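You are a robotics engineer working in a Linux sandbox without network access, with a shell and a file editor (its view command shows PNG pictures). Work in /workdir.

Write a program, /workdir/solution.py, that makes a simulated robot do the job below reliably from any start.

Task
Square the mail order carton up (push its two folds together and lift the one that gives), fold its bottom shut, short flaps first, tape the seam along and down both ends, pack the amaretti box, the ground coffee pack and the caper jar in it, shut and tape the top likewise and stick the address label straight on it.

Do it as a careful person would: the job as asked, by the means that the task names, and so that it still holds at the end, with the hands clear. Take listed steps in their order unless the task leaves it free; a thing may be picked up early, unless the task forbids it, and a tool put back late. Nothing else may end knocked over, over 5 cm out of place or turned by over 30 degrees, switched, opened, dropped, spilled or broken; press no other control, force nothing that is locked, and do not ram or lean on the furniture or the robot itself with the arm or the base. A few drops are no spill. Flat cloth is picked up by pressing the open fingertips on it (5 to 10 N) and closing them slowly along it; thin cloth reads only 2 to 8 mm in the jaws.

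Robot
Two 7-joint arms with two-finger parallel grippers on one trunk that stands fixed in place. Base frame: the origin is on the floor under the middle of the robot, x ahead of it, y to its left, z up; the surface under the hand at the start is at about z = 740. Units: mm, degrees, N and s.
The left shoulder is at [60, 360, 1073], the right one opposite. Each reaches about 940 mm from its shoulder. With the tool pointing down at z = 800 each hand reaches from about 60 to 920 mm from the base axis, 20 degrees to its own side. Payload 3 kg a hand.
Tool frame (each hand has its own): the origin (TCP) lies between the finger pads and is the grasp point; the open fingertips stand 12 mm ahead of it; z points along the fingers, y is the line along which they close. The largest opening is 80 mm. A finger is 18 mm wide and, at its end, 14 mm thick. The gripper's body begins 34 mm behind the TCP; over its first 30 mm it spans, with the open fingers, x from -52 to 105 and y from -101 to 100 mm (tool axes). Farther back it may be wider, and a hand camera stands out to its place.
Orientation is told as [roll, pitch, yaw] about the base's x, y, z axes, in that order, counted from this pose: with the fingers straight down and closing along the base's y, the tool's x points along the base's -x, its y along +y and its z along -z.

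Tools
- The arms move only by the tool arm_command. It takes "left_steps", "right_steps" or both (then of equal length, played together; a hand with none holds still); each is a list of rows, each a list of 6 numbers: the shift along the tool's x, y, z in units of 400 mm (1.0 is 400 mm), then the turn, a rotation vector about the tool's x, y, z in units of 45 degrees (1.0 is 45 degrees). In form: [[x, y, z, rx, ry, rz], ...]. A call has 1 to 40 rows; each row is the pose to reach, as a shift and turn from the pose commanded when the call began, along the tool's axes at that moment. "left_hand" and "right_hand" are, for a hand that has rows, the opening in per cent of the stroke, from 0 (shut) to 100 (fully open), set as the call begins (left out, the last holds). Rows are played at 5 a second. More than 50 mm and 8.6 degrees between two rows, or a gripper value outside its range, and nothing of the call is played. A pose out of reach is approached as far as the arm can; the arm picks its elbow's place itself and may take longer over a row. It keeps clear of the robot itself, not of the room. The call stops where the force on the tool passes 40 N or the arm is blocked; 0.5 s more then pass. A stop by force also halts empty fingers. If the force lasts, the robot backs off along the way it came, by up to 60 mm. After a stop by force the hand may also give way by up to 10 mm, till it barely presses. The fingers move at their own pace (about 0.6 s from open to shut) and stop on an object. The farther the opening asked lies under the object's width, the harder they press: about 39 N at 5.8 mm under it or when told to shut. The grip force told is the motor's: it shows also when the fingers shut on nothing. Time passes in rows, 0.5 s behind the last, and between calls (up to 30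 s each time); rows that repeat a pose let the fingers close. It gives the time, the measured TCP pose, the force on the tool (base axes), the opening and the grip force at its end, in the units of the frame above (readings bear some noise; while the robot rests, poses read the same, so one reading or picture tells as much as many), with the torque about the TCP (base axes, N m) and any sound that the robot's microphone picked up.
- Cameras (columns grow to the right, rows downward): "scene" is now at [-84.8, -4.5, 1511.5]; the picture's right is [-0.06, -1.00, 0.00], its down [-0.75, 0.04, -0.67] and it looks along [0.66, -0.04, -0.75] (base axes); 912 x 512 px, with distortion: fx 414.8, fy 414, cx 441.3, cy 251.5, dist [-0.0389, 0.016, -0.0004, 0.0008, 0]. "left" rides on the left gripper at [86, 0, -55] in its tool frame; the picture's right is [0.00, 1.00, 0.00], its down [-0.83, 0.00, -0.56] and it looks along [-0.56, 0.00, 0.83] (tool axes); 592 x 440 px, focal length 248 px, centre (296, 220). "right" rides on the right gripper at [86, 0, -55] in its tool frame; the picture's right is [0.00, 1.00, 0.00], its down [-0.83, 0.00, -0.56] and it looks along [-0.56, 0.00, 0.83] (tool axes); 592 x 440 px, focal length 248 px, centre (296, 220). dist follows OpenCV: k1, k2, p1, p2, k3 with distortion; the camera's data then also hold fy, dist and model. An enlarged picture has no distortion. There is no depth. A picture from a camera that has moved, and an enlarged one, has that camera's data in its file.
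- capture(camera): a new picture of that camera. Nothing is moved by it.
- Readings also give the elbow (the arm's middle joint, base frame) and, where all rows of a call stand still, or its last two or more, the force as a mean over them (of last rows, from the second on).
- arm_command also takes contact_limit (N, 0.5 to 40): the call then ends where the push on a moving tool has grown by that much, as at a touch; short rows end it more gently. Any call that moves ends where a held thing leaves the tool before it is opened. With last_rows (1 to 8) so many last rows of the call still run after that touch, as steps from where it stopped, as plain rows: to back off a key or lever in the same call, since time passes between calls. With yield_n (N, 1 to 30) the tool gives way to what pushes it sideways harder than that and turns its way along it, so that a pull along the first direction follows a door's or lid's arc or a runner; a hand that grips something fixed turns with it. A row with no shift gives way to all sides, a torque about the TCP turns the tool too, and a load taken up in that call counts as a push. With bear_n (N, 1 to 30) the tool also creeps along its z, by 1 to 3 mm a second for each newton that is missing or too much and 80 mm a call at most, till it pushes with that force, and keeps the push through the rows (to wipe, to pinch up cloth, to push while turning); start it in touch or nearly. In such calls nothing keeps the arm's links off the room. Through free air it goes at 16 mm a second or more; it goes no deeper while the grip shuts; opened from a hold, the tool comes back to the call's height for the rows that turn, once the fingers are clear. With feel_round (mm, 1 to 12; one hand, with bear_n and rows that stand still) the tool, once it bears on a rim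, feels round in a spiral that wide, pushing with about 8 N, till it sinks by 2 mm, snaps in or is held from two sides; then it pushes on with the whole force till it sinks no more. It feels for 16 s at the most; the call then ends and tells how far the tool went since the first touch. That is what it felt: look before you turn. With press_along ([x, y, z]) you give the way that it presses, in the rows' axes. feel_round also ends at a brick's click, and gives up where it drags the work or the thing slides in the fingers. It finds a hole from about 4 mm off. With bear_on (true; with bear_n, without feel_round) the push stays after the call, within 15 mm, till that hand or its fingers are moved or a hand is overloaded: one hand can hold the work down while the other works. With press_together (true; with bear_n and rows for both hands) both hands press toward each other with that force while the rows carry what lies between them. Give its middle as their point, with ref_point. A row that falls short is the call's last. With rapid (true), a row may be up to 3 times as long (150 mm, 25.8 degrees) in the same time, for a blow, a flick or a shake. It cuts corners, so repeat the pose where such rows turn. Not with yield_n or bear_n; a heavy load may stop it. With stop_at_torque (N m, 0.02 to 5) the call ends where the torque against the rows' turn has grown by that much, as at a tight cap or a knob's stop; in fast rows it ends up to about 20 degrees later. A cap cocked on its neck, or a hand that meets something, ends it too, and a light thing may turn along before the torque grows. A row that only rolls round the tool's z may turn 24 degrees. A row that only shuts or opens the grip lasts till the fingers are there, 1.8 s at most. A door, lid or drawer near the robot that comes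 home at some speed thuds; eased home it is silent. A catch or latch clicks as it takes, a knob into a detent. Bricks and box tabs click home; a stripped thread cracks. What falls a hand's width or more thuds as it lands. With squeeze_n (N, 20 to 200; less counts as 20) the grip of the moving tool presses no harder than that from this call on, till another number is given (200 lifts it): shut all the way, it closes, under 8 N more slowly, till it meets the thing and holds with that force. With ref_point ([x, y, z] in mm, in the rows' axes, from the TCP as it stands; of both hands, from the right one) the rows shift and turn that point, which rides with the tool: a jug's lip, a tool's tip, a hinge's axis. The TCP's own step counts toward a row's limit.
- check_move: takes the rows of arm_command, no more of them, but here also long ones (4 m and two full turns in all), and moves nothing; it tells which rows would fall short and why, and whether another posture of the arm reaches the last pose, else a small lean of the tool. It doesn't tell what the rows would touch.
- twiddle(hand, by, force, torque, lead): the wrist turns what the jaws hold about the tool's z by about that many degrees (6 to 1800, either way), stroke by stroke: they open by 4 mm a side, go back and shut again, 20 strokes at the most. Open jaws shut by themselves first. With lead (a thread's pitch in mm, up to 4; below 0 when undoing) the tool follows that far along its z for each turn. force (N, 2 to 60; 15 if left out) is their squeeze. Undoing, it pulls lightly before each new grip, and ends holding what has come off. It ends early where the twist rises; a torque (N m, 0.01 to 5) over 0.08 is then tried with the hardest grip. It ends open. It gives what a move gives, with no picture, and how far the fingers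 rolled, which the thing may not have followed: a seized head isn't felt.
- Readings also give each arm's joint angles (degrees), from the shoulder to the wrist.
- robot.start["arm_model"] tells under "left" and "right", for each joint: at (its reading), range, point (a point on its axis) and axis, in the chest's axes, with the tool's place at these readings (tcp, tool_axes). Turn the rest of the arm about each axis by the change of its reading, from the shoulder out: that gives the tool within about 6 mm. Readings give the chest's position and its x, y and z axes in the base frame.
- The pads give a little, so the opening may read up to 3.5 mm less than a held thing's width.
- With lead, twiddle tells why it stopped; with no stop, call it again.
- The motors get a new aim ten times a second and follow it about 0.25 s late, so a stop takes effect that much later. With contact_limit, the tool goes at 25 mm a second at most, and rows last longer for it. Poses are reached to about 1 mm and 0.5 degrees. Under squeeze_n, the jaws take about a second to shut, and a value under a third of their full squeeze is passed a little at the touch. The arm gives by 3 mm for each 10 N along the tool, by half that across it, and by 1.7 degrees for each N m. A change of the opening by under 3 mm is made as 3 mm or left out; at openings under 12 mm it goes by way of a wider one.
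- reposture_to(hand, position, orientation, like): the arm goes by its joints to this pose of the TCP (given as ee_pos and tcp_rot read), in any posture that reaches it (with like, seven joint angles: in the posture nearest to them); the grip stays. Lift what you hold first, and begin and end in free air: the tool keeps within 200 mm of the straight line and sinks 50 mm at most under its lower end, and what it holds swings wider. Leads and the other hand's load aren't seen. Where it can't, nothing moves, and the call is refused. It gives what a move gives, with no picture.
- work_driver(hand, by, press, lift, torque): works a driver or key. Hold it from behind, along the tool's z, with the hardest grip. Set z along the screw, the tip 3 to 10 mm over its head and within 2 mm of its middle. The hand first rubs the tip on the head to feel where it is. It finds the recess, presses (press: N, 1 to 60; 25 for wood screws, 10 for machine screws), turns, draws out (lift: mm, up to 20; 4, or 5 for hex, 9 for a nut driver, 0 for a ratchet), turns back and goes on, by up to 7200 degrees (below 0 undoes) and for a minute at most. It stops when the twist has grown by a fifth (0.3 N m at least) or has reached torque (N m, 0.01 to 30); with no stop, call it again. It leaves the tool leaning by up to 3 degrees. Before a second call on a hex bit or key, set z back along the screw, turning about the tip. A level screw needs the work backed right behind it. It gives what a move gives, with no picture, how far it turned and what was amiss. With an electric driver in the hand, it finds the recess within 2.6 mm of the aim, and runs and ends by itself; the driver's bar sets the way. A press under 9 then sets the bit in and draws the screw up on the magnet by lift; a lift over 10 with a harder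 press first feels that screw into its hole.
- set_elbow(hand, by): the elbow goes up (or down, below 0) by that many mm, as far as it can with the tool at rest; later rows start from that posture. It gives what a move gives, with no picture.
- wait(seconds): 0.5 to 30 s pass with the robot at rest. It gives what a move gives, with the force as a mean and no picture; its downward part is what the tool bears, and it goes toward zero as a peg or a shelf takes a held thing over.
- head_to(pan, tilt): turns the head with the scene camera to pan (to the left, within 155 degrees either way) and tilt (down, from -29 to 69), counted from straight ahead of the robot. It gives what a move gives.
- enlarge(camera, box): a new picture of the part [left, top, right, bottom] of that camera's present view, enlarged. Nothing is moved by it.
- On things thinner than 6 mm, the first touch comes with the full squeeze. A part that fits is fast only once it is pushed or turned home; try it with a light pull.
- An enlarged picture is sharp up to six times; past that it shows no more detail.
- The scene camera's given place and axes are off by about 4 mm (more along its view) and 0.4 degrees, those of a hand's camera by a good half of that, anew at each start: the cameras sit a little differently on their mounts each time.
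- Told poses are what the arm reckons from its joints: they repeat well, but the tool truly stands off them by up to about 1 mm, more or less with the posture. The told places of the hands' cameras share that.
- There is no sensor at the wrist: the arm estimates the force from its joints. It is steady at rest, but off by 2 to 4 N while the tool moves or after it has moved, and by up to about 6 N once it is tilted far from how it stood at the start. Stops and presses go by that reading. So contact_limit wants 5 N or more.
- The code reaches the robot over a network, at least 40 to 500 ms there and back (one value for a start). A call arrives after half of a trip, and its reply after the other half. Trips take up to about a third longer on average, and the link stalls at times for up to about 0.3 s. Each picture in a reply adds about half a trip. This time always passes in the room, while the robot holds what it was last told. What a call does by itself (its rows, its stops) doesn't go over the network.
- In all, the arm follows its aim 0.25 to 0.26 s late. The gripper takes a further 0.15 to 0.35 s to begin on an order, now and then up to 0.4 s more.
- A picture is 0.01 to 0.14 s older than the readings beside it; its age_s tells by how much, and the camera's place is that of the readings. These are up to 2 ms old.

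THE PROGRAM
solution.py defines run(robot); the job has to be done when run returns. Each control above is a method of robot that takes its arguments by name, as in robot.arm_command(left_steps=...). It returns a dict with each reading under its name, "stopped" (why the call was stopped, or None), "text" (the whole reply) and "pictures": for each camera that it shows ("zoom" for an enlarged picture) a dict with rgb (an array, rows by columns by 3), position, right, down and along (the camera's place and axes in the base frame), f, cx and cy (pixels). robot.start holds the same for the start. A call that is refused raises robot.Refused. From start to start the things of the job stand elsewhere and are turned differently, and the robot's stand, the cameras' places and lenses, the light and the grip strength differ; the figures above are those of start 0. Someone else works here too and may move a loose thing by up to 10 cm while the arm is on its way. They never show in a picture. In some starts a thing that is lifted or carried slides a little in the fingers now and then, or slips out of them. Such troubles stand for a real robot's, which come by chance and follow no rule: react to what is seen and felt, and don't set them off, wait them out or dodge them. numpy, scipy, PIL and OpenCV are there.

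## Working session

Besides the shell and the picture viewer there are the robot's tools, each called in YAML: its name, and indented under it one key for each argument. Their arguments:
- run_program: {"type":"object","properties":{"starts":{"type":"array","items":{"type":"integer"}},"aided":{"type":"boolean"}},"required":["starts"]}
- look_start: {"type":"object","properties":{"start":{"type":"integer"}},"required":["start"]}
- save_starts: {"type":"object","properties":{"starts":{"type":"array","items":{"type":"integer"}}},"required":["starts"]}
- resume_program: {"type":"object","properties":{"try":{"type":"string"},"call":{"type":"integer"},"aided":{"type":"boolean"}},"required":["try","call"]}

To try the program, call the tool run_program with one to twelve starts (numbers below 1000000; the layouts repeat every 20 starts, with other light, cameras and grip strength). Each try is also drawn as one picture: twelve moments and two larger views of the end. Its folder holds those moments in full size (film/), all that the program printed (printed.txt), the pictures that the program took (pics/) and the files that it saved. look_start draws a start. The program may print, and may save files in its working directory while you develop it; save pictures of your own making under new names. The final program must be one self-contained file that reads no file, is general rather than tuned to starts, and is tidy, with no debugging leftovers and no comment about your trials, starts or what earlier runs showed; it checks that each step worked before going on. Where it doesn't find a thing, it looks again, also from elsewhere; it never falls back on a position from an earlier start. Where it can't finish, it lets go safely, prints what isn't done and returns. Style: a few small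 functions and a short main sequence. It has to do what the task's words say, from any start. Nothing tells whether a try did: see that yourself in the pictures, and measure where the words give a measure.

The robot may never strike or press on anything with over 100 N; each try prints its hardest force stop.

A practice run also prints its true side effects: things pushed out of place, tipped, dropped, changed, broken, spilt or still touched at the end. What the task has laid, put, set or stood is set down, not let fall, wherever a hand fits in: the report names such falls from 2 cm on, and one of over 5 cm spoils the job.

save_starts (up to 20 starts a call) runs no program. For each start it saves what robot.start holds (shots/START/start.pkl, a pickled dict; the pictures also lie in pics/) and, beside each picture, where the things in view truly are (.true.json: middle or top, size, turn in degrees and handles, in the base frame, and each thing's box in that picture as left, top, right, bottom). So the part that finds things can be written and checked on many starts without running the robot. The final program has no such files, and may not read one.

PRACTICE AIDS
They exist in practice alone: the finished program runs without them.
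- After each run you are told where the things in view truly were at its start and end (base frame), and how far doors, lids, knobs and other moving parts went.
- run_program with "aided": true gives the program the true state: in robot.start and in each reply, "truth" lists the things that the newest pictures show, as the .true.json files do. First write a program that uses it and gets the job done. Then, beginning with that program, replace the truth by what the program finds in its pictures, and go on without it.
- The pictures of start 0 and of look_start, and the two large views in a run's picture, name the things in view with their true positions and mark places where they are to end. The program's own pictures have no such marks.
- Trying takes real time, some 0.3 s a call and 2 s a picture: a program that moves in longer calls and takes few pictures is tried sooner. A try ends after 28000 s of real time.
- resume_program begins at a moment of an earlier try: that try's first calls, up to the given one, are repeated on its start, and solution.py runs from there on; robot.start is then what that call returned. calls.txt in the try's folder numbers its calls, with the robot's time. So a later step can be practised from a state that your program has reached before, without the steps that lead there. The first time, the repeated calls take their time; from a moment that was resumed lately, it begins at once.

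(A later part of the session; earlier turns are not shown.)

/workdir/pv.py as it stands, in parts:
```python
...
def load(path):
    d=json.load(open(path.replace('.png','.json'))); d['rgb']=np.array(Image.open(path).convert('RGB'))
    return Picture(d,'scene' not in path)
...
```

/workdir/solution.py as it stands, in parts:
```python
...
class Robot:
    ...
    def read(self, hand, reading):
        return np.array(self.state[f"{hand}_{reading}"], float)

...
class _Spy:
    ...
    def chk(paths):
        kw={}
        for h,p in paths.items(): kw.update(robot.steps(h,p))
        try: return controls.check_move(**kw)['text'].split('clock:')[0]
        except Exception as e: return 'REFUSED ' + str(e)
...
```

```bash
cd /workdir && sed -n 400,760p src/e_steps.py
```

```text
            swing_gun(robot, end, bench.stray_gun, 180 * (bool(gun) == backward))
        release_gun(robot)
        robot.rest(RIGHT)


def take_gun(robot, bench):
    place = sight_gun(robot, bench.stray_gun or bench.gun)
    if not bench.stray_gun:
        bench.gun = place
    if handy(place) != place:
        drag_gun(robot, place, handy(place))
        place = sight_gun(robot, handy(place))
    grasp_gun(robot, propped(place.pose(*GUN_GRIP)))
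    require(shows_handle(robot.picture(RIGHT), place), "the tape gun has been moved")


def return_gun(robot, bench):
    grasp = propped(handy(bench.gun).pose(*GUN_GRIP))
    robot.move(RIGHT, offset(grasp, 130 * Z), offset(grasp, 30 * Z))
    robot.move(RIGHT, grasp, step=4, contact_limit=10)
    release_gun(robot)
    bench.stray_gun = None
    if handy(bench.gun) != bench.gun:
        drag_gun(robot, handy(bench.gun), bench.gun)
    robot.rest(RIGHT)


@contextmanager
def using_gun(robot, bench):
    """Lifts the tape gun and lays it back, also after a trouble. If it slips out, it is looked for under the hand."""
    take_gun(robot, bench)
    try:
        robot.shift(RIGHT, 70 * Z, step=10)
        yield
        return_gun(robot, bench)
    except Trouble:
        if robot.holds(RIGHT):
            robot.shift(RIGHT, (0, -150, 120), step=20)
            return_gun(robot, bench)
        else:
            bench.stray_gun = Place(*robot.aim[RIGHT][0][:2])
        raise


def hold_long_flaps(robot, bench):
    """The left hand straddles the seam and wipes both long flaps down; the right one looks from the side."""
    box, rim = bench.carton, bench.rim
    robot.move(LEFT, box.pose(-70, 0, rim + 130), box.pose(-70, 0, rim + 85), grip=80)
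    robot.move(LEFT, box.pose(-70, 0, rim + 56), step=6)
    for fold in range(50, 91, 10):
        out, up = WIDTH - 60 * sin(fold) + 2 * cos(fold), 60 * cos(fold) + 2 * sin(fold) + TIP - 3 * (fold == 90)
        robot.move(LEFT, box.pose(-70, 0, rim + up), step=4, grip=2 * out)
    robot.move(RIGHT, box.pose(30, -170, rim + 190, yaw=90))
    picture, shut = robot.picture(RIGHT), carton_shape(90, 90, 90, bench.upright)
    seen, _, match = picture.fit(picture.carton_mask(bench.upright), lambda: shut, box)
    require(match > 0.75 and distance(seen.xy, box.xy) < 10, "the long flaps did not go down")


class Roller:
    """Leads the gun's roller round the carton: its places are (along, up from the top, the handle's tilt, across)."""

    def __init__(self, robot, box, rim):
        self.robot, self.box, self.top = robot, box, rim + 2
        self.felt = np.zeros(3)  # the carton's offset from where it was seen, in its own axes

    def pose(self, along, up, tilt, across=0):
        return self.box.pose(*self.felt + (along, across, self.top + up), yaw=-90, roll=90, pitch=-tilt)

    def grasp(self, place):
        return propped(offset(self.pose(*place), tool=ROLLER))

    def reaches(self, *places):
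        """Tells if the arm gets there, with the handle's end clear of the arm's own column."""
        ends = [offset(self.pose(*place), tool=HANDLE_END)[0][:2] for place in places]
        return distance(ends, SHOULDER[RIGHT]).min() > 78 and self.robot.reaches(RIGHT, *map(self.grasp, places))

    def roll(self, *places, step=4):
        self.robot.move(RIGHT, *map(self.grasp, places), step=step)

    def push(self, place, outward):
        """Goes there and tells the carton's push, from the wrist's force and torque together."""
        self.roll(place)
        way = self.box.axes @ outward
        lever = np.cross(self.pose(*place)[0] - self.robot.aim[RIGHT][0], way) / 1000
        force, torque = self.robot.read(RIGHT, "ft_force"), self.robot.read(RIGHT, "ft_torque")
        return (force @ way + 50 * torque @ lever) / (1 + 50 * lever @ lever)

    def press(self, outward, clear, *places):
        """Creeps up to a face from so far off, then goes deeper from place to place till it presses firmly."""
        self.felt += clear * outward
        pushes = []
        while len(pushes) < 4 or pushes[-1] < np.mean(pushes[:3]) + 2:
            require(len(pushes) < 20, "the roller does not meet the carton")
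            self.felt -= 1.5 * outward
            pushes.append(self.push(places[0], outward))
        for place in places:
            self.felt -= np.clip(0.7 * (np.mean(pushes[:3]) + 5.5 - pushes[-1]), 0, 1.5) * outward
            pushes.append(self.push(place, outward))


def run_tape(robot, box, rim):
    """Rolls tape up the far end, along the seam and down the near end, and cuts it."""
    roller = Roller(robot, box, rim)
    roller.roll((40, 80 - rim, 45, -280), (40, 50, 30, -230), (110, 45, 10, -60), (140, 25, 0), step=30)
    roller.roll((140, -48, 0), step=12)
    roller.press(X, 17, *[(116, up, 0) for up in (-48, -48, -48, -40, -31, -22, -13)])
    roller.roll((116, 0, 0), (117, 7, 3), (114, 14, 6), (103, 20, 10))
    roller.press(Z, 12, *[(along, 10, 10) for along in (103, 103, 103, 103, 97, 91, 85)])
    roller.roll((70, 9, 10), step=5)
    robot.shift(LEFT, 30 * Z, step=5)
    robot.shift(LEFT, box.axes @ (0, 170, 60), step=25, grip=80)
    roller.roll((-80, 9, 12), step=5)
    robot.move(LEFT, from_side(box, LEFT, 30, 82, rim + 53, 40))
    robot.move(LEFT, from_side(box, LEFT, 30, 52, rim + 18, 40), step=10)
    robot.move(LEFT, from_side(box, LEFT, 30, 52, rim + 1, 40), step=2)
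    roller.roll((-116, 10, 11), (-124, 14, 11), (-136, 11, 11), (-136, -4, 15), (-136, -10, 50))
    # The flatter the gun lies, the harder it can press without prising the fingers apart.
    tilt = next((tilt for tilt in (74, 68, 62, 56) if roller.reaches((-149, -9, tilt), (-125, -49, tilt))), 50)
    roller.press(-X, 19, *[(-122, up, tilt) for up in (-9, -9, -9, -17, -25, -33, -41, -49)])
    roller.roll((-122, -50, 42), (-124, -50, 36), (-128, -50, 27))
    robot.shift(RIGHT, box.axes @ (-20, 0, 0), step=4)
    robot.shift(RIGHT, (-10, -70, 20), step=10)
    robot.shift(LEFT, (0, 20, 30), step=8)
    robot.shift(RIGHT, (0, -150, 60))
    robot.rest(LEFT)


def is_taped(robot, bench):
    """Looks at the strip from above and from beyond each end, where it has to stand out from the wall."""
    sight_carton(robot, bench, short=90, long=90)
    box, rim = bench.carton, bench.rim
    seam, ends = box.world(block(range(-100, 101, 5), (-8, 8), [rim + 4])), []
    covered = robot.picture(RIGHT).shows("tape", seam)
    for end, yaw in ((-1, 0), (1, 180)):
        robot.move(RIGHT, box.pose(end * 110, 0, rim + 150, yaw))
        picture = robot.picture(RIGHT)
        covered |= picture.shows("tape", seam)
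        strip, wall = (picture.tones_at(box.world(block([end * 115], (-out, out), range(rim - 12, rim - 32, -2))))
                       for out in (8, 45))
        ends.append(distance(strip[:, :2], wall[:, :2]) > 0.055)
    return min(part.mean() for part in (covered, *ends)) > 0.8


def tape_seam(robot, bench):
    if bench.stray_gun:
        right_stray_gun(robot, bench)
    sight_carton(robot, bench, short=90, long=40)
    robot.rest(RIGHT)
    hold_long_flaps(robot, bench)
    with using_gun(robot, bench):
        run_tape(robot, bench.carton, bench.rim)
    require(is_taped(robot, bench), "the tape does not cover the seam and both ends")


# ---------------------------------------------------------------- turning over and packing

def quarter_turn(robot, start, end, tip, grasp, axes):
    """Squeezes the carton between the hands at grasp (along and up from its middle) and tips it away from the robot."""
    places = between(start, end, 91)

    def squeeze(hand, angle, clear, lift):
        tipped = places[angle].axes @ turn(Y, angle)
        middle = places[angle].world((middle_height(tip + angle) + lift) * Z)
        return middle + tipped @ (grasp[0], SIDE[hand] * (91.8 + clear), grasp[1]), tipped @ axes[hand]

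    robot.both(squeeze, (0, 40, 30), grip=40)
    robot.both(squeeze, (0, 10, 0), step=20)
    robot.both(squeeze, (0, -4, 0), (0, -4, 12), step=3)
    robot.both(squeeze, *[(angle, -4, 12) for angle in range(5, 91, 5)], step=20)
    push = robot.read(LEFT, "ft_force") - robot.read(RIGHT, "ft_force")
    require(push[1] > 5, "the carton slipped from between the hands")
    robot.both(squeeze, (90, -4, 1), (90, 10, 1), step=3)
    robot.both(squeeze, (90, 40, 30), step=25)


def sight_tipped_carton(robot, bench):
    """Tells how far the carton has been tipped from bottom up: 0, 90 or 180."""
    return sight_shape(robot, bench, tipped_shape, ([90], [180 * bench.upright]), 470)[0]


def turn_over(robot, bench):
    """Tips the carton onto its far end and on onto its bottom; it ends on its spot."""
    tip = sight_tipped_carton(robot, bench)
    box, spot, origin = bench.carton, bench.spot, Place(0, 0)
    if tip < 180:
        robot.both(lambda hand: from_side(box, hand, -68, 170, 290, 40), ())
        if tip < 90:
            near = box.moved(-68)  # the squeeze turns the carton about this point, to where the wrists can follow
            box = Place(near.x, near.y, min(near.yaw, askew(spot).yaw - 2)).moved(68)
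            axes = {hand: from_side(origin, hand, 0, 0, 0, 82)[1] for hand in SIDE}
            quarter_turn(robot, box, spot, 0, (-68, 75), axes)
            box = bench.carton = spot
        bench.upright = True
        axes = {hand: turn(Y, -90) @ from_side(origin, hand, 0, 0, 0, 78)[1] @ turn(Z, 180) for hand in SIDE}
        quarter_turn(robot, box, spot, 90, (-15.5, 68), axes)
        robot.both(lambda hand: (spot.world((30, SIDE[hand] * 170, 230)), robot.aim[hand][1]), ())
        robot.both(lambda hand: spot.pose(0, SIDE[hand] * 230, 300), ())
        robot.rest(LEFT)
    require(sight_tipped_carton(robot, bench) == 180, "the carton is not upright")


PACKING = {  # the hand's (along, across, yaw) as it passes the flaps' tips and at the end, and its last height
    "amaretti box": ((-38, 15, -180), (-57, 15, -180), 77),
    "ground coffee pack": ((38, 15, 0), (60, 15, 0), 77),
    "caper jar": ((3, -20, -45), (3, -41, -90), 69),
}


def is_packed(robot, bench, name):
    """Looks into the carton for one of the goods that was last held over it."""
    box, (colour, size, _) = bench.carton, GOODS[name]
    along, across, _ = box.local(bench.goods[name].world(0 * Z))
    if abs(along) > LENGTH or abs(across) > WIDTH:
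        return False
    robot.move(LEFT, box.pose(along, across, CARRY, PACKING[name][1][2]))
    floor = box.world(block(range(-100, 101, 4), range(-64, 65, 4), [size[2] + 7]))
    return robot.picture(LEFT).shows(colour, floor).sum() * 4 ** 2 > 0.2 * size[0] * size[1]


def lower_into_carton(robot, bench, name):
    entry, end, low = PACKING[name]

    def at(where, up):
        return bench.carton.pose(*where[:2], up, where[2])

    with carrying(robot, bench, name, LEFT, CARRY):
        robot.move(LEFT, offset(at(entry, CARRY), 150 * bench.carton.axes[:, 1]), at(entry, CARRY), at(entry, 185))
        robot.move(LEFT, at(entry, 135), at(end, 118), at(end, low), step=5, contact_limit=15)
        require(robot.aim[LEFT][0][2] < TABLE + low + 14, f"the {name} does not go into the carton")
    robot.grip(robot.read(LEFT, "opening") + 9, LEFT, bear_n=12)
    bench.goods[name] = bench.carton.moved(*end[:2])
    robot.shift(LEFT, 60 * Z, step=12)


def pack_good(robot, bench, name):
    if is_packed(robot, bench, name):
        return
    sight_good(robot, bench, name, choose_hand(bench.goods[name]))
    if min(choose_grasp(bench, name, LEFT)[1], spare_reach(LEFT, bench.goods[name])) < -5:
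        park_good(robot, bench, name, [(bench.carton, (-130, 130), (-160, 160))])
    robot.rest(LEFT)
    sight_carton(robot, bench, long=-52)
    robot.rest(RIGHT)
    lower_into_carton(robot, bench, name)
    require(is_packed(robot, bench, name), f"the {name} is not in the carton")


def pack_goods(robot, bench):
    robot.rest(RIGHT)
    for name in list(bench.goods):
        attempt(pack_good, robot, bench, name)
        del bench.goods[name]
    robot.rest(LEFT)


def slide_carton(robot, bench, there):
    """Takes the packed carton between the hands and slides it there."""
    def beside(hand, place, out, up):
        return from_side(place, hand, 0, out, up, 25)

    robot.both(beside, (bench.carton, 140, 230), grip=80)
    robot.both(beside, (bench.carton, 105, 90), step=20)
    robot.both(beside, (bench.carton, 87.5, 90), (there, 87.5, 90), (there, 105, 95), step=6)
    robot.both(beside, (there, 140, 230), step=25)
    robot.rest(LEFT)
    bench.carton = there


def turn_carton_askew(robot, bench):
    sight_carton(robot, bench, short=90, long=40)
    slide_carton(robot, bench, askew(bench.spot))


# ---------------------------------------------------------------- the label

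def clear_the_feeder(robot, bench):
    """Pushes the carton to the right as far as the hand needs to get at the label."""
    sight_carton(robot, bench, short=90, long=90)
    box = bench.carton
    for shift in range(0, 200, 10):
        there = box.moved(0, -shift)
        points = there.world(patch((-114, 114), (-78, 78)))
        room = min(gap(points, bench.label, (-235, -57), (-50, 50)), gap(points, bench.label, (-150, -57), (-115, 0)))
        if room > 10 or gap(bench.gun_points(), there, (-114, 114), (-78, 78)) < 30:
            break
    if shift:
        slide_carton(robot, bench, there)
        sight_carton(robot, bench, short=90, long=90)


def peel_label(robot, bench):
    def finder(picture):
        return find_label(picture, within(bench.label, 200))
    bench.label = search(finder, "label", robot, RIGHT, bench.label.moved(-40), 270)

    def pinch(along, up):
        return bench.label.pose(along, 0, up, yaw=90, pitch=-40)

    robot.move(RIGHT, bench.carton.pose(-60, -60, 320, yaw=90), pinch(-125, 260), pinch(-115, 150), grip=30)
    robot.move(RIGHT, pinch(-83, 99), step=15)
    robot.move(RIGHT, pinch(-53, 80), step=4)
    robot.move(RIGHT, pinch(-48, 86), step=3, grip=16)
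    robot.move(RIGHT, pinch(-41, 100), step=3)
    robot.grip(0, RIGHT, squeeze_n=20)
    robot.move(RIGHT, pinch(-60, 107), pinch(-82, 130), pinch(-85, 160), step=5)
    robot.move(RIGHT, pinch(-85, 250), step=15)


def lay_label(robot, box):
    """Lays the label lengthwise on the left half of the top, from its far end, which the left hand pins down."""
    def held(along, up):
        return box.pose(along, 36, WALL + up, yaw=90, pitch=-30)

    def pin(out, up):
        return from_side(box.moved(46, 58, -10), LEFT, 0, out, WALL + up, 45)

    robot.move(RIGHT, held(10, 142), step=25)
    robot.move(RIGHT, held(10, 105), held(2, 94), held(-12, 79), held(-26, 60), held(-35, 44), held(-40, 32), step=4)
    robot.move(LEFT, pin(190, 150), pin(85, 80), grip=0)
    robot.move(LEFT, pin(23, 30), pin(0, 18), step=20)
    robot.move(LEFT, pin(0, 5.4), step=3)
    robot.grip(16, RIGHT)
    robot.move(RIGHT, held(-56, 32), step=3)
    with suppress(OutOfReach):
        robot.move(RIGHT, held(-85, 57), step=8)
        robot.move(RIGHT, box.pose(-85, -20, 270, yaw=90), step=25)
    robot.rest(RIGHT)
    robot.shift(LEFT, 25 * Z, step=8)
    robot.rest(LEFT)


def press_label(robot, label):
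    robot.move(RIGHT, label.pose(0, 0, WALL + 90), grip=0)
    for along in (40, 0, -40):
        robot.move(RIGHT, label.pose(along, 0, WALL + 30), step=20)
        robot.move(RIGHT, label.pose(along, 0, WALL + TIP - 1), label.pose(along, 0, WALL + 30), step=3)


def label_on_carton(robot, box):
    robot.move(RIGHT, box.pose(0, 36, 330))
    return find_label(robot.picture(RIGHT), within(box, 90), WALL + 4)


def stick_label(robot, bench):
    if label_on_carton(robot, bench.carton) is None:
        clear_the_feeder(robot, bench)
        peel_label(robot, bench)
        lay_label(robot, bench.carton)
    label = label_on_carton(robot, bench.carton)
    require(label is not None, "the label is not on the carton")
    require(abs(wrap(label.yaw - bench.carton.yaw, 180)) < 8, "the label is not straight")
    press_label(robot, label)
    robot.rest(RIGHT)
```

```bash
cd /workdir && cat tspot.py tplan.py ed.py lays.py; cat src/b_vision.py
```

```text
exec(open('tplan.py').read().split("if __name__")[0])
import pickle
for s in range(20):
    b=bench_of(s); st=pickle.load(open('shots/%d/start.pkl'%s,'rb'))
    import glob; fs=sorted(glob.glob('runs/0[6-9]*_start%d/after_make_room.pkl'%s))
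    if fs: d=pickle.load(open(fs[-1],'rb')); b.leaflet=d['leaflet']; b.gun=Place(*d['gun']); b.label=Place(*d['label'])
    spot=choose_spot(b); feeder,gun=b.feeder_points(),b.gun_points()
    print(s,'*'*bool(fs),spot.x,spot.y,round(spot.yaw),np.round([distance(spot.world((-390,-195,0))[:2],SHOULDER[RIGHT]),min(spare_reach(LEFT, spot, 53, 15), spare_reach(LEFT, spot, 0, -43)),spare_reach(LEFT,spot,189)+55,spare_reach(RIGHT,spot,189)+35,spot.x-b.front-90,gap(b.leaflet, spot, (-165, 165), (-120, 120)),gap(feeder, spot, (-115, 115), (-215, 215)), gap(feeder, spot, (0, 190), (-40, 40)),gap(gun, spot, (-100, 100), (-190, 190))]).astype(int))
import time
exec(''.join(open(f'/workdir/src/{f}.py').read() for f in ('a_geometry','b_vision','c_motion','d_plan','e_steps')))
from lays import *
def bench_of(s):
    T=layout(s); P=lambda n,d=0: Place(*T[n]['centre'][:2],T[n]['yaw']+d)
    c=P('mail order carton').moved(75,0,180) if 'mail order carton' in T else Place(572,-210,33)
    leaf=P('carton leaflet').world(block(np.arange(-210,211,20),[-96],[0])) if 'carton leaflet' in T else block([EDGE[s]+400],range(-500,0,20),[740])
    g=P('red tape gun') if 'red tape gun' in T else Place(c.x+60,c.y-370,10)
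    return Bench(EDGE[s],EDGE[s]*0+400 if s!=1 else 318,leaf,c,g,P('address label',90),{n:Place(*P(n).xy,wrap(P(n).yaw,180)) for n in GOODS})
if __name__=='__main__':
  for s in range(20):
    t0=time.time(); b=bench_of(s); b.spot=choose_spot(b); f=choose_flat_place(b,3)
    fixed=np.concatenate([b.feeder_points(),b.gun_points(),b.leaflet])
    zones=opening_zones(b.carton,f); gaps=[int(gap(fixed,*z)) for z in zones]
    zones+=[(b.carton,(-188,188),(-134,134))]+[(place,(-190,190),(-125,125)) for place in between(f,b.spot.moved(yaw=90),4)]
    o=''; un=list(GOODS)
    while w:=[n for n in un if min(gap(good_points(n,b.goods[n]),*z) for z in zones)<6 or choose_grasp(b,n,LEFT,True)[1]<6 or spare_reach(LEFT,b.goods[n])<6]:
        n=max(w,key=lambda n:choose_grasp(b,n,LEFT,False)[1]); h=choose_hand(b.goods[n]); g,r=choose_grasp(b,n,h,False); p=choose_parking(b,n,h,zones)
        o+=' %s%s r%d s%d->(%d,%d,%d)z%d'%(n[0],'R'*(h==RIGHT),r,distance(g.xy,b.goods[n].xy),p.x,p.y,p.yaw,min(gap(good_points(n,p),*z) for z in zones)); b.goods[n]=p; un.remove(n)
    print(s,'spot',b.spot.xy,'flat (%d,%d,%d)->(%d,%d,%d)'%(b.carton.x,b.carton.y,b.carton.yaw,f.x,f.y,f.yaw),min(gaps[:4]),min(gaps[4:]),'reach',int(spare_reach(LEFT,f,205,0)),int(spare_reach(LEFT,f,0,0)),o,[int(choose_grasp(b,n,LEFT,True)[1]) for n in GOODS],'%.1fs'%(time.time()-t0))
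V, M, P, E, F, G = ['/workdir/src/%s.py' % n for n in ('b_vision', 'c_motion', 'd_plan', 'e_steps', 'f_main', 'a_geometry')]
def sub(f, a, b, n=1):
    s = open(f).read(); assert s.count(a) == n, (s.count(a), a); open(f, 'w').write(s.replace(a, b))
def cut(f, a, b, new):
    s = open(f).read(); i = s.index(a); j = s.index(b, i + 1) if b else len(s); open(f, 'w').write(s[:i] + new + s[j:])
import json,glob,numpy as np
EDGE=[370,315,520,365,370,370,400,465,510,365,310,515,425,425,380,475,325,425,465,410]
def layout(s):
    T={}
    for f in glob.glob(f'/workdir/shots/{s}/pics/*.true.json'):
        for t in json.load(open(f))['things']: T[t['name']]=t
    try: T.update(json.load(open(f'/workdir/runs/013_start{s}/truth.json')))
    except Exception: pass
    return T
if __name__=='__main__':
  for s in range(20):
    T=layout(s); o='%2d e%d '%(s,EDGE[s])
    t=T.get('mail order carton')
    if t:
        a=np.radians(t['yaw']); o+='C(%d,%d,%d) '%(t['centre'][0]+75*np.cos(a),t['centre'][1]+75*np.sin(a),t['yaw']+90)
    for n,k in [('amaretti box','A'),('ground coffee pack','K'),('caper jar','J'),('label feeder','F'),('red tape gun','G'),('carton leaflet','L')]:
        if n in T: o+='%s(%d,%d,%d) '%(k,*T[n]['centre'][:2],T[n]['yaw'])
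    print(o)
  print([ (k,v) for k,v in layout(0).items() if 'wall' in k or 'inside' in k or 'leaf' in k or 'gun' in k])


# ---------------------------------------------------------------- vision

# A colour is a list of blocks in log(red/green), log(blue/green), log(brightness) and the first two's sum,
# each counted from the table's grey.
ANY = (-9, 9)
CARD, TAPE = ((0.08, 0.3), (-0.52, -0.15), ANY, (-9, 0.015)), ((0.27, 0.7), (-9, -0.52), ANY, ANY)
COLOURS = {
    "card": [CARD],
    "tape": [TAPE],
    "carton": [CARD, TAPE],
    "red": [((0.9, 9), ANY, ANY, ANY), ((0.55, 9), (-0.45, 9), ANY, ANY), ((0.2, 9), (-0.07, 9), (0, 9), ANY)],
    "green": [((-9, -0.13), (-0.6, 0.1), ANY, ANY)],
    "gold": [((0.08, 0.36), (-9, -0.52), ANY, ANY)],
    "white": [((-0.12, 0.12), (-0.2, 0.15), (0.72, 9), ANY)],
    "table": [((-0.08, 0.08), (-0.1, 0.1), (-0.7, 0.6), ANY)],
}
FINGER_ROW = 280  # in a hand's picture, the fingers show below this row


class Picture:
    """A camera's picture with its colour cast taken out."""

    def __init__(self, data, on_hand):
        self.origin = np.array(data["position"], float)
        self.axes = np.array([data["right"], data["down"], data["along"]], float)
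        self.lens = np.array([[data["f"], 0, data["cx"]], [0, data.get("fy") or data["f"], data["cy"]], [0, 0, 1]])
        rgb = np.ascontiguousarray(data["rgb"][:, :, :3])
        if data.get("dist") is not None:
            rgb = cv2.undistort(rgb, self.lens, np.array(data["dist"], float))
        red, green, blue = np.moveaxis(np.log(cv2.GaussianBlur(rgb.astype(np.float32), (0, 0), 0.8) + 4), 2, 0)
        tones = np.dstack([red - green, blue - green, green, red + blue - 2 * green])
        samples = tones[::4, ::4].reshape(-1, 4)
        samples = samples[(samples[:, 2] > 3.3) & (samples[:, 2] < 4.8)]
        grey = np.array([0.05, -0.05, 4.2, 0])
        for radius in (0.2, 0.12, 0.08, 0.05):
            near = samples[distance(samples[:, :2], grey[:2]) < radius]
            grey = np.median(near, axis=0) if len(near) else grey
        self.tones = tones - grey
        self.open = np.ones(green.shape, bool)
        self.open[FINGER_ROW:] = not on_hand
        self.print_size = 7 if on_hand else 3

    def mask(self, colour):
        bounds = np.array(COLOURS[colour], float).swapaxes(1, 2)
        return np.any([cv2.inRange(self.tones, low.copy(), high.copy()) for low, high in bounds], axis=0)

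    def carton_mask(self, has_bottom):
        """Card and tape, with all that they enclose if it has a bottom, else without the shaded table inside."""
        mask = self.mask("carton").astype(np.uint8)
        if not has_bottom:
            return (mask > 0) & (self.tones[:, :, 2] > -0.7)
        outlines = cv2.findContours(cv2.medianBlur(mask, 3), cv2.RETR_EXTERNAL, cv2.CHAIN_APPROX_SIMPLE)[0]
        return cv2.drawContours(mask, outlines, -1, 1, cv2.FILLED) > 0

    def pixels(self, points):
        seen = (points - self.origin) @ self.axes.T @ self.lens.T
        return seen[:, :2] / np.maximum(seen[:, 2:], 20)

    def tones_at(self, points):
        return cv2.remap(self.tones, self.pixels(points).astype(np.float32)[None], None, cv2.INTER_NEAREST)[0]

    def shows(self, colour, points):
        """Tells for each of these points whether the picture has the colour there."""
        pixels = self.pixels(points).astype(np.float32)[None]
        return cv2.remap(self.mask(colour).astype(np.uint8), pixels, None, cv2.INTER_NEAREST)[0] > 0

    def points(self, pixels, up):
        """Where these pixels lie, if that is so high over the table."""
        rays = np.c_[pixels, np.ones(len(pixels))] @ np.linalg.inv(self.lens).T @ self.axes
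        return self.origin + rays * ((TABLE + up - self.origin[2]) / np.minimum(rays[:, 2:], -0.05))

    def draw(self, parts, place):
        canvas = np.zeros(self.open.shape, np.uint8)
        for part in parts:
            corners = np.round(self.pixels(place.world(part)) * 16).astype(np.int32)
            cv2.fillConvexPoly(canvas, cv2.convexHull(corners), 1, shift=4)
        return canvas

    def blobs(self, colour):
        """The convex outlines of the patches of a colour, largest first. Pale print counts with a patch."""
        mask = self.mask(colour).astype(np.uint8)
        if colour in ("red", "green"):
            reach = np.ones((self.print_size,) * 2)
            mask |= cv2.dilate(cv2.medianBlur(mask, 3), reach) & (self.tones[:, :, 2] > 0.6) & ~self.mask("card")
            mask = cv2.morphologyEx(mask, cv2.MORPH_CLOSE, reach)
        mask = cv2.medianBlur(mask, 3)
        outlines = cv2.findContours(mask, cv2.RETR_EXTERNAL, cv2.CHAIN_APPROX_NONE)[0]
        return sorted((cv2.convexHull(o)[:, 0] for o in outlines if len(o) > 12), key=cv2.contourArea, reverse=True)

    def footprint(self, outline, up):
        """The place, length and width of the least rectangle round an outline at that height."""
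        (x, y), (length, width), yaw = cv2.minAreaRect(self.points(outline, up)[:, :2].astype(np.float32))
        if width > length:
            length, width, yaw = width, length, yaw + 90
        return Place(x, y, wrap(yaw, 180)), length, width

    def filled(self, outlines):
        canvas = np.zeros(self.open.shape, np.uint8)
        for outline in outlines:
            cv2.fillConvexPoly(canvas, outline, 1)
        return canvas > 0

    def fit(self, mask, shape, place, angles=(), step=8.0):
        """Shifts, turns and folds shape(*angles) till it covers the mask best. Gives place, angles and the match."""
        gain = cv2.GaussianBlur(np.where(mask, 1, -1).astype(np.float32), (0, 0), 1.5) * self.open

        def drawn(values):
            return self.draw(shape(*values[3:]), Place(*values[:3]))

        def score(values):
            return gain[drawn(values) > 0].sum()

        values = np.array([place.x, place.y, place.yaw, *angles], float)
        best = score(values)
        moves = np.diag([1, 1] + [0.6] * (len(values) - 2))
        while step > 0.2:
            before = best
            for move in (*moves, *-moves):
                while (trial := score(values + step * move)) > best:
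                    values, best = values + step * move, trial
            step = step if best > before else step / 2
        inside = drawn(values)
        near = (cv2.dilate(inside, np.ones((15, 15))) > 0) & self.open
        match = (mask & (inside > 0))[near].sum() / max((mask | (inside > 0))[near].sum(), 1)
        return Place(*values[:3]), values[3:], match


def find_block(picture, colour, parts, wanted):
    """The place of a one-coloured convex thing, among the patches that wanted(place) accepts; or None."""
    found = []
    low, high = parts[0].min(axis=0), parts[0].max(axis=0)
    for outline in picture.blobs(colour):
        place, length, width = picture.footprint(outline, (low[2] + high[2]) / 2)
        if wanted(place) and 0.7 < length / (high - low)[0] < 1.9 and 0.7 < width / (high - low)[1] < 2.6:
            mask = picture.filled([outline])
            found += [picture.fit(mask, lambda: parts, place.moved(yaw=yaw)) for yaw in (0, 60, -60)]
    place, _, match = max(found, key=lambda fit: fit[2], default=(None, None, 0))
    return Place(place.x, place.y, wrap(place.yaw, 180)) if match > 0.72 else None


def find_good(picture, name, wanted):
    return find_block(picture, GOODS[name][0], good_shape(name), wanted)


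def find_label(picture, wanted, up=75):
    return find_block(picture, "white", label_shape(up), wanted)


def shows_handle(picture, gun):
    return picture.shows("red", gun.world(patch((-130, -90), (-20, -12)) + 33 * Z)).mean() > 0.5


def find_gun(picture, wanted):
    found = []
    outlines = [o for o in picture.blobs("red") if wanted(picture.footprint(o, 30)[0])]
    for outline in outlines:
        hub, length, width = picture.footprint(outline, 56)
        if 42 < width and length < 95:
            for yaw in range(-180, 180, 30):
                guess = Place(hub.x, hub.y, yaw).moved(-37, -10)
                found.append(picture.fit(picture.filled(outlines), lambda: GUN_SHAPE, guess))
    place, _, match = max(found, key=lambda fit: fit[2], default=(None, None, 0))
    return Place(place.x, place.y, wrap(place.yaw)) if match > 0.72 and shows_handle(picture, place) else None


def find_gun_handle(picture, wanted):
    """The middle of the handle, heading for the roll, on whichever side the gun lies."""
    for outline in picture.blobs("red"):
        handle, length, width = picture.footprint(outline, 32)
        if wanted(handle) and 105 < length < 175 and width < 60:
            ends = handle, handle.moved(yaw=180)
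            shares = [picture.shows("tape", end.world(patch((70, 180), (-80, 80)) + 50 * Z)).mean() for end in ends]
            if max(shares) > 0.08:
                return ends[np.argmax(shares)]
    return None


def find_flat_carton(picture, wanted):
    for outline in picture.blobs("card"):
        place, length, width = picture.footprint(outline, 8)
        if wanted(place) and abs(length - 375) < 50 and abs(width - 262) < 50:
            place = Place(place.x, place.y, wrap(place.yaw, 180, 80))
            place, _, match = picture.fit(picture.mask("card"), lambda: lying_shape(2), place)
            if match > 0.8:
                return place
    return None


def find_table(picture):
    """The x of the table's front edge, the y of its left one, and points along the foot of the leaflet behind."""
    xs, ys = np.arange(200, 1200, 4), np.arange(-700, 700, 4)
    pixels = picture.pixels(block(xs, ys, [TABLE])).astype(np.float32).reshape(len(xs), len(ys), 2)

    def plan(colour):
        mask = cv2.remap(picture.mask(colour).astype(np.uint8), pixels, None, cv2.INTER_NEAREST)
        return cv2.morphologyEx(mask, cv2.MORPH_OPEN, np.ones((5, 5)))

    _, patches, sizes, _ = cv2.connectedComponentsWithStats(plan("table"))
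    top = patches == 1 + sizes[1:, cv2.CC_STAT_AREA].argmax()
    front = np.percentile(xs[top[:, top.any(axis=0)].argmax(axis=0)], 20) + 10
    left = np.median(ys[::-1][top[abs(xs - front - 200) < 150, ::-1].argmax(axis=1)]) - 10
    paper = plan("white") * (xs > front + 340)[:, None]
    paper[-1] = 1
    return front, left, np.c_[xs[paper.argmax(axis=0)], ys, np.full(len(ys), TABLE)][(ys < 0)][::4]
```

View /workdir/runs/084_start41/film.png

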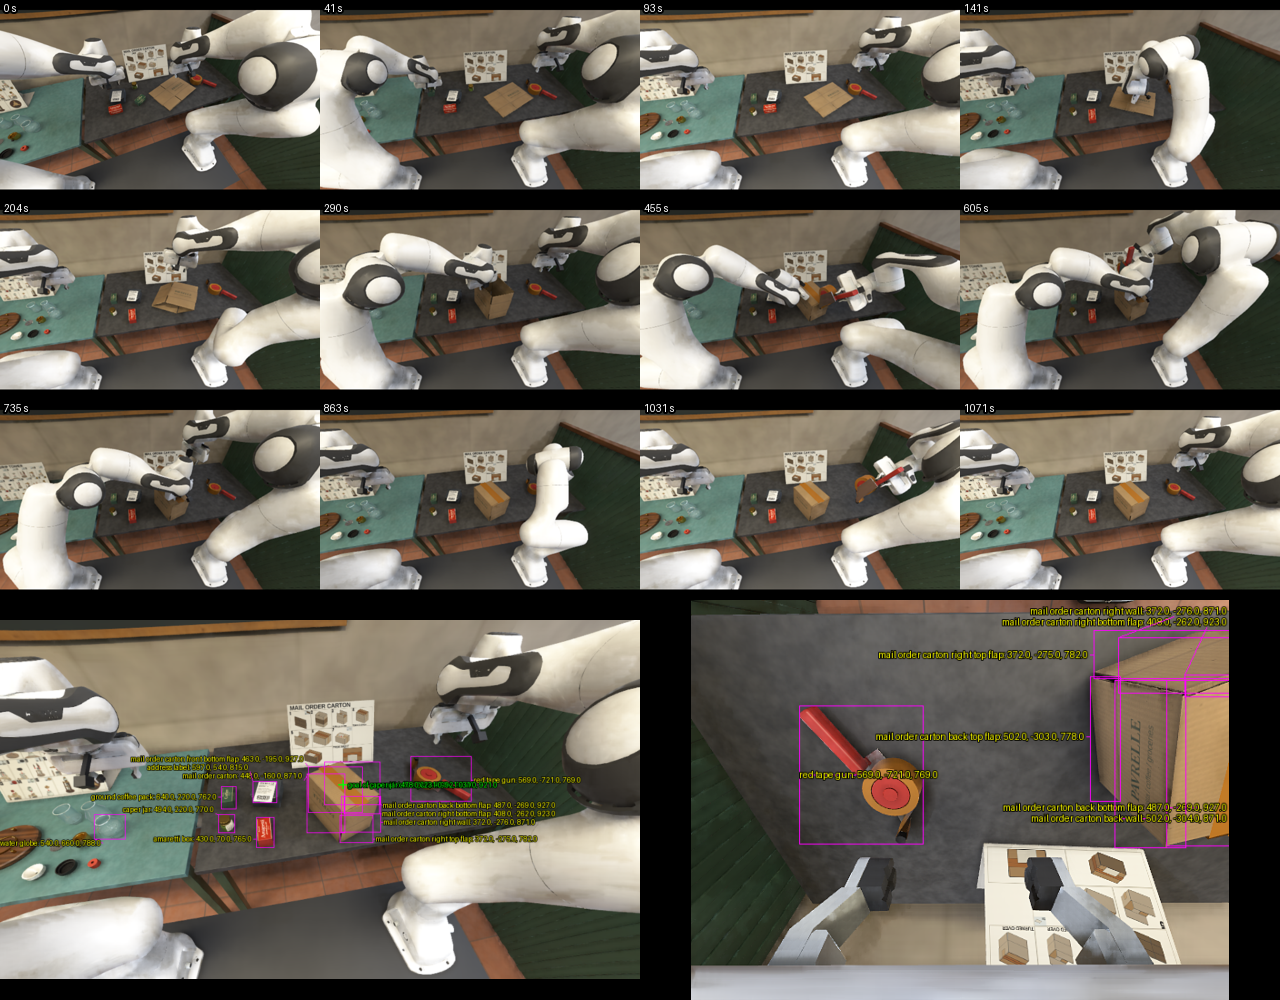

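```bash
cd /workdir && python3 tspot.py; python3 lays.py | head -20; cat scan_extra.py
```

```text
0 * 550.0 -170.0 15 [192  15   3  96  90 126  43  64 150]
1 * 485.0 -235.0 15 [192   3  13 178  80 121   3 125 227]
2 * 620.0 -110.0 13 [227   9 -27  10  10 132  52 128 209]
3 * 550.0 -170.0 15 [192  15   3  96  95 124  18 115 246]
4 * 530.0 -190.0 15 [187  13   7 122  70  99  13  52 122]
5 * 550.0 -170.0 15 [192  15   3  96  90  60  93 213  64]
6 * 550.0 -170.0 15 [192  15   3  96  60  48  69  64 246]
7 * 565.0 -165.0 15 [202   9  -6  80  10 116  78  11 206]
8 * 610.0 -120.0 15 [229   9 -20  23  10 240  86  95 262]
9 * 550.0 -170.0 15 [192  15   3  96  95 112  31 175 151]
10 * 530.0 -185.0 15 [184  16  10 120 130  13  62 166 127]
11 * 615.0 -115.0 14 [228   9 -24  16  10 152 107  32 375]
12 * 550.0 -170.0 15 [192  15   3  96  35 160  95  58 169]
13 * 550.0 -170.0 15 [192  15   3  96  35 154  81 114 196]
14 * 520.0 -200.0 15 [186  11   9 134  50  74  14 140 174]
15 * 575.0 -150.0 15 [205  13  -6  66  10 111  74  13 328]
16 * 550.0 -170.0 15 [192  15   3  96 135  76  25 142 218]
17 * 515.0 -220.0 15 [197  -2   0 145   0 155  -1 109  98]
18 * 565.0 -160.0 15 [200  12  -3  79  10 112  77  15 248]
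19 * 550.0 -170.0 15 [192  15   3  96  50  79  39  19 209]
 0 e370 A(455,7,80) K(563,95,-106) J(456,168,99) F(751,40,-100) G(632,-575,22) L(959,-234,-96) 
 1 e315 C(551,-433,23) A(505,84,-91) K(533,-123,-57) J(715,-117,78) F(622,48,-104) G(566,-731,34) L(888,-296,-93) 
 2 e520 C(672,-243,-19) A(608,103,94) K(705,99,-86) J(637,291,78) F(829,165,-92) G(905,-477,2) 
 3 e365 C(560,-202,23) A(442,70,-83) K(538,68,-64) J(614,214,-123) F(708,90,-79) G(771,-620,-4) L(954,-248,-88) 
 4 e370 C(610,-268,19) A(522,114,-90) K(555,-15,18) J(601,180,131) F(699,19,-112) G(611,-570,28) L(962,-206,-94) 
 5 e370 C(562,-160,-30) A(514,325,129) K(455,86,-166) J(554,96,-23) F(718,197,-103) G(624,-469,4) L(873,-121,-83) 
 6 e400 C(596,-286,-17) A(522,37,-124) K(553,217,-10) J(698,210,-43) F(781,36,-96) G(756,-617,2) L(876,-297,-87) 
 7 e465 C(624,-275,-15) A(533,12,-36) K(675,82,-115) J(771,145,-119) F(816,-17,-81) G(740,-589,6) L(1017,-226,-88) 
 8 e510 C(663,-272,5) A(659,48,-64) K(708,192,-97) J(599,250,-39) F(855,110,-104) G(752,-619,11) 
 9 e365 C(560,-210,0) A(468,77,88) K(444,243,-133) J(576,191,104) F(691,150,-90) G(634,-566,10) L(939,-210,-90) 
10 e310 C(498,-106,6) A(415,194,180) K(561,309,-104) J(517,158,-14) F(694,154,-57) L(815,-175,-82) 
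11 e515 C(732,-413,-26) A(632,7,84) K(734,-74,-1) J(759,24,147) F(922,-58,-88) 
12 e425 C(715,-290,-9) A(489,8,-25) K(653,-42,-174) J(524,216,-8) F(816,7,-113) G(615,-594,17) 
13 e425 C(726,-211,-5) A(487,154,-95) K(496,27,-168) J(575,182,153) F(776,84,-107) G(608,-618,9) 
14 e380 C(612,-246,8) A(418,40,-80) K(526,114,87) J(555,215,151) F(664,88,-90) L(903,-138,-101) 
15 e475 C(635,-303,-11) A(532,176,-118) K(687,156,-42) J(663,-14,-112) F(813,14,-83) 
16 e325 C(535,-258,-4) A(386,125,-93) K(515,138,112) J(569,9,91) F(665,135,-110) G(565,-654,14) 
17 e425 C(589,-297,19) A(486,65,100) K(514,263,57) J(637,212,-33) F(625,51,-120) G(628,-569,32) 
18 e465 C(610,-284,-2) A(526,67,131) K(649,-14,-108) J(718,186,-45) F(813,-2,-65) G(696,-632,0) 
19 e410 C(554,-284,-13) A(503,119,-88) K(558,-7,-70) J(537,237,99) F(758,-13,-110) 
def run(controls):
    import re
    robot = Robot(controls); robot.rest(LEFT, RIGHT)
    def chk(paths):
        kw = {}
        for h, poses in paths.items():
            p0, a0 = robot.aim[h]
            kw[h + '_steps'] = [np.r_[(p - p0) @ a0 / 400, rotvec(a0.T @ a) / 45].tolist() for p, a in poses]
        try: return controls.check_move(**kw)['text'].split('clock:')[0]
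        except Exception as e: return 'REFUSED ' + str(e)
    def stages(box):
        S = {}
        for name, m in (('shortN', -1), ('shortM', 1)):
            S[name] = {h: [from_side(box, h, m * SIDE[h] * (e + 54), o, z, 18) for e, z, o in [(130, 313, 120), (130, 288, 3), (130, 225, 3), (70, 214, 3), (92, 146, 3), (90, 293, 3), (130, 213, 3), (130, 150, 3), (62, 96, 3)]] for h in SIDE}
        for rim in (187, 112):
            def gun(along, up, tilt, across=0):
                return propped(offset(box.pose(along, across, rim + 2 + up, yaw=-90, roll=90, pitch=-tilt), tool=(181, 34, 0)))
            hold, hold2 = box.pose(-70, 0, rim + 11), from_side(box, LEFT, 30, 52, rim + 1, 40)
            up = box.pose(-70, 170, rim + 100)
            S['tape%d' % rim] = {RIGHT: [gun(*p) for p in [(100,90,30,-250),(150,10,10,-150),(145,-48,0),(116,-48,0),(110,10,10),(70,10,10),(70,10,10),(-80,10,12),(-136,-4,15),(-136,-10,45),(-141,-10,72),(-120,-49,72),(-122,-50,42),(-128,-50,27),(-150,-30,27,-70)]],
                                 LEFT: [box.pose(-70, 0, rim + 130)] + [hold] * 5 + [up, up] + [hold2] * 7}
            S['long%d' % rim] = {h: [from_side(box, h, 0, 190, rim + 110, 40)] + [on_long_flap(box, h, rim, f) for f in (-70 * (rim < 150), 45, 92)] for h in SIDE}
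        o = Place(0, 0)
        def Q(h, g, hs, axes, a):
            t = box.axes @ turn(Y, a)
            return box.world((0, 0, hs[0] * cos(a) + hs[1] * sin(a) + 12)) + t @ (g[0], SIDE[h] * 92, g[1]), t @ axes
        S['turn'] = {h: [from_side(box, h, -68, 170, 290, 40)] + [Q(h, (-68, 75), (94.7, 114), from_side(o, h, 0, 0, 0, 82)[1], a) for a in (0, 45, 90)]
                     + [Q(h, (-15.5, 68), (114, 94.7), turn(Y, -90) @ from_side(o, h, 0, 0, 0, 78)[1] @ turn(Z, 180), a) for a in (0, 45, 90)] for h in SIDE}
        S['pack'] = {LEFT: [box.pose(52, 15, 230), box.pose(60, 15, 77), box.pose(3, -41, 230, -90), box.pose(3, -41, 69, -90), box.pose(-40, 15, 230, -179), box.pose(-57, 15, 77, -179), box.pose(0, 76, 263, -179)]}
        S['label'] = {RIGHT: [box.pose(-60, -60, 320, yaw=90), Place(725, 44, -10).pose(-55, 0, 77, yaw=90, pitch=-55)] + [box.pose(a, -36, 114 + u, yaw=90, pitch=-30) for a, u in ((10, 140), (-40, 30), (-56, 30))] + [box.pose(110, 0, 337, 170)]}
        return S
    out = {}
    for x, yaws, ys in ((490, (20, 26, 32), (-140, -170, -200, -230)), (520, (20, 26, 32), (-110, -140, -170, -200)), (550, (20, 26, 32), (-110, -140, -170, -200)), (580, (14, 20, 26), (-110, -140, -170)), (610, (10, 16, 22), (-80, -110, -140))):
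        for yaw in yaws:
            for y in ys:
                for n, paths in stages(Place(x, y, yaw)).items(): out['%s %d %d %d' % (n, x, yaw, y)] = chk(paths)
    _json.dump(out, open('chk.json', 'w'))
```

```bash
cd /workdir && ls runs | tail -8; ls runs/087_start41 | head; python3 - <<'E'
import json,re,numpy as np
exec(open('src/a_geometry.py').read())
d=json.load(open('runs/087_start41/chk.json'))
for i,(k,v) in enumerate(d.items()):
    if i<3: print(k,v)
print(len(d))
E
cat runs/087_start41/solution.py 2>/dev/null | tail -25
```

```text
084_start48
084_start57
084_start59
084_start62
084_start71
085_start41
086_start41
087_start41
calls.txt
chk.json
film
film.png
log.txt
pics
printed.txt
solution.py
500 -140 12 187 right hand would fall short: row 13, 14, 15, 16, 17 (row 13: joint 4 at its end (1 is at the shoulder); short by 53.0 mm and 18.0 degrees; another posture of the arm reaches the last pose)
500 -140 12 112 right hand would fall short: row 13, 14, 15, 16, 17 (row 13: joint 4 at its end (1 is at the shoulder); short by 61.0 mm and 20.0 degrees; another posture of the arm reaches the last pose)
500 -140 18 187 right hand would fall short: row 13, 14, 15, 16, 17 (row 13: joint 4 at its end (1 is at the shoulder); short by 18.0 mm and 6.0 degrees; another posture of the arm reaches the last pose)
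200
    v = _push(s, place, outward); _p('   push %.1f at' % v, place, s.felt); return v
Roller.push = _pu
def tape_bottom(robot, bench): tape_seam(robot, bench)
def tape_top(robot, bench): tape_seam(robot, bench)
STEPS = STEPS[:7] + (tape_bottom,) + STEPS[8:13] + (tape_top,) + STEPS[14:]
UNTIL=''
FROM=None; CALL0=0
def run(controls):
    robot = Robot(controls); robot.rest(LEFT, RIGHT); out={}
    def chk(paths):
        kw={}
        for h,p in paths.items(): kw.update(robot.steps(h,p))
        try: return controls.check_move(**kw)['text'].split('clock:')[0]
        except Exception as e: return 'REFUSED ' + str(e)
    for x in (500,530,560,590,620):
        for y in (-140,-170,-200,-230,-260):
            for yaw in (12,18,24,30):
                for rim in (187,112):
                    box=Place(x,y,yaw); r=Roller(robot,box,rim)
                    G=lambda a,u,t,c=0: propped(offset(r.pose(a,u,t,c),tool=(177,34,0)))
                    R=[G(*p) for p in [(40, 80 - rim, 45, -280), (40, 50, 30, -230), (110, 45, 10, -60), (140, 25, 0),(140,-48,0),(105,-48,0),(105,0,0),(103,10,10),(70,10,10),(70,10,10),(-80,9,12),(-136,-4,15),(-136,-10,50),(-143,-9,74),(-120,-9,74),(-116,-49,74),(-116,-50,42),(-122,-50,27),(-150,-30,27,-70)]]
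                    hold, hold2 = box.pose(-70, 0, rim + 11), from_side(box, LEFT, 30, 52, rim + 1, 40); up = box.pose(-70, 170, rim + 100)
                    L=[box.pose(-70, 0, rim + 130)]+[hold]*8+[up,up]+[hold2]*8
                    out['%d %d %d %d'%(x,y,yaw,rim)]=chk({RIGHT:R,LEFT:L})
    _json.dump(out, open('chk.json', 'w'))
```

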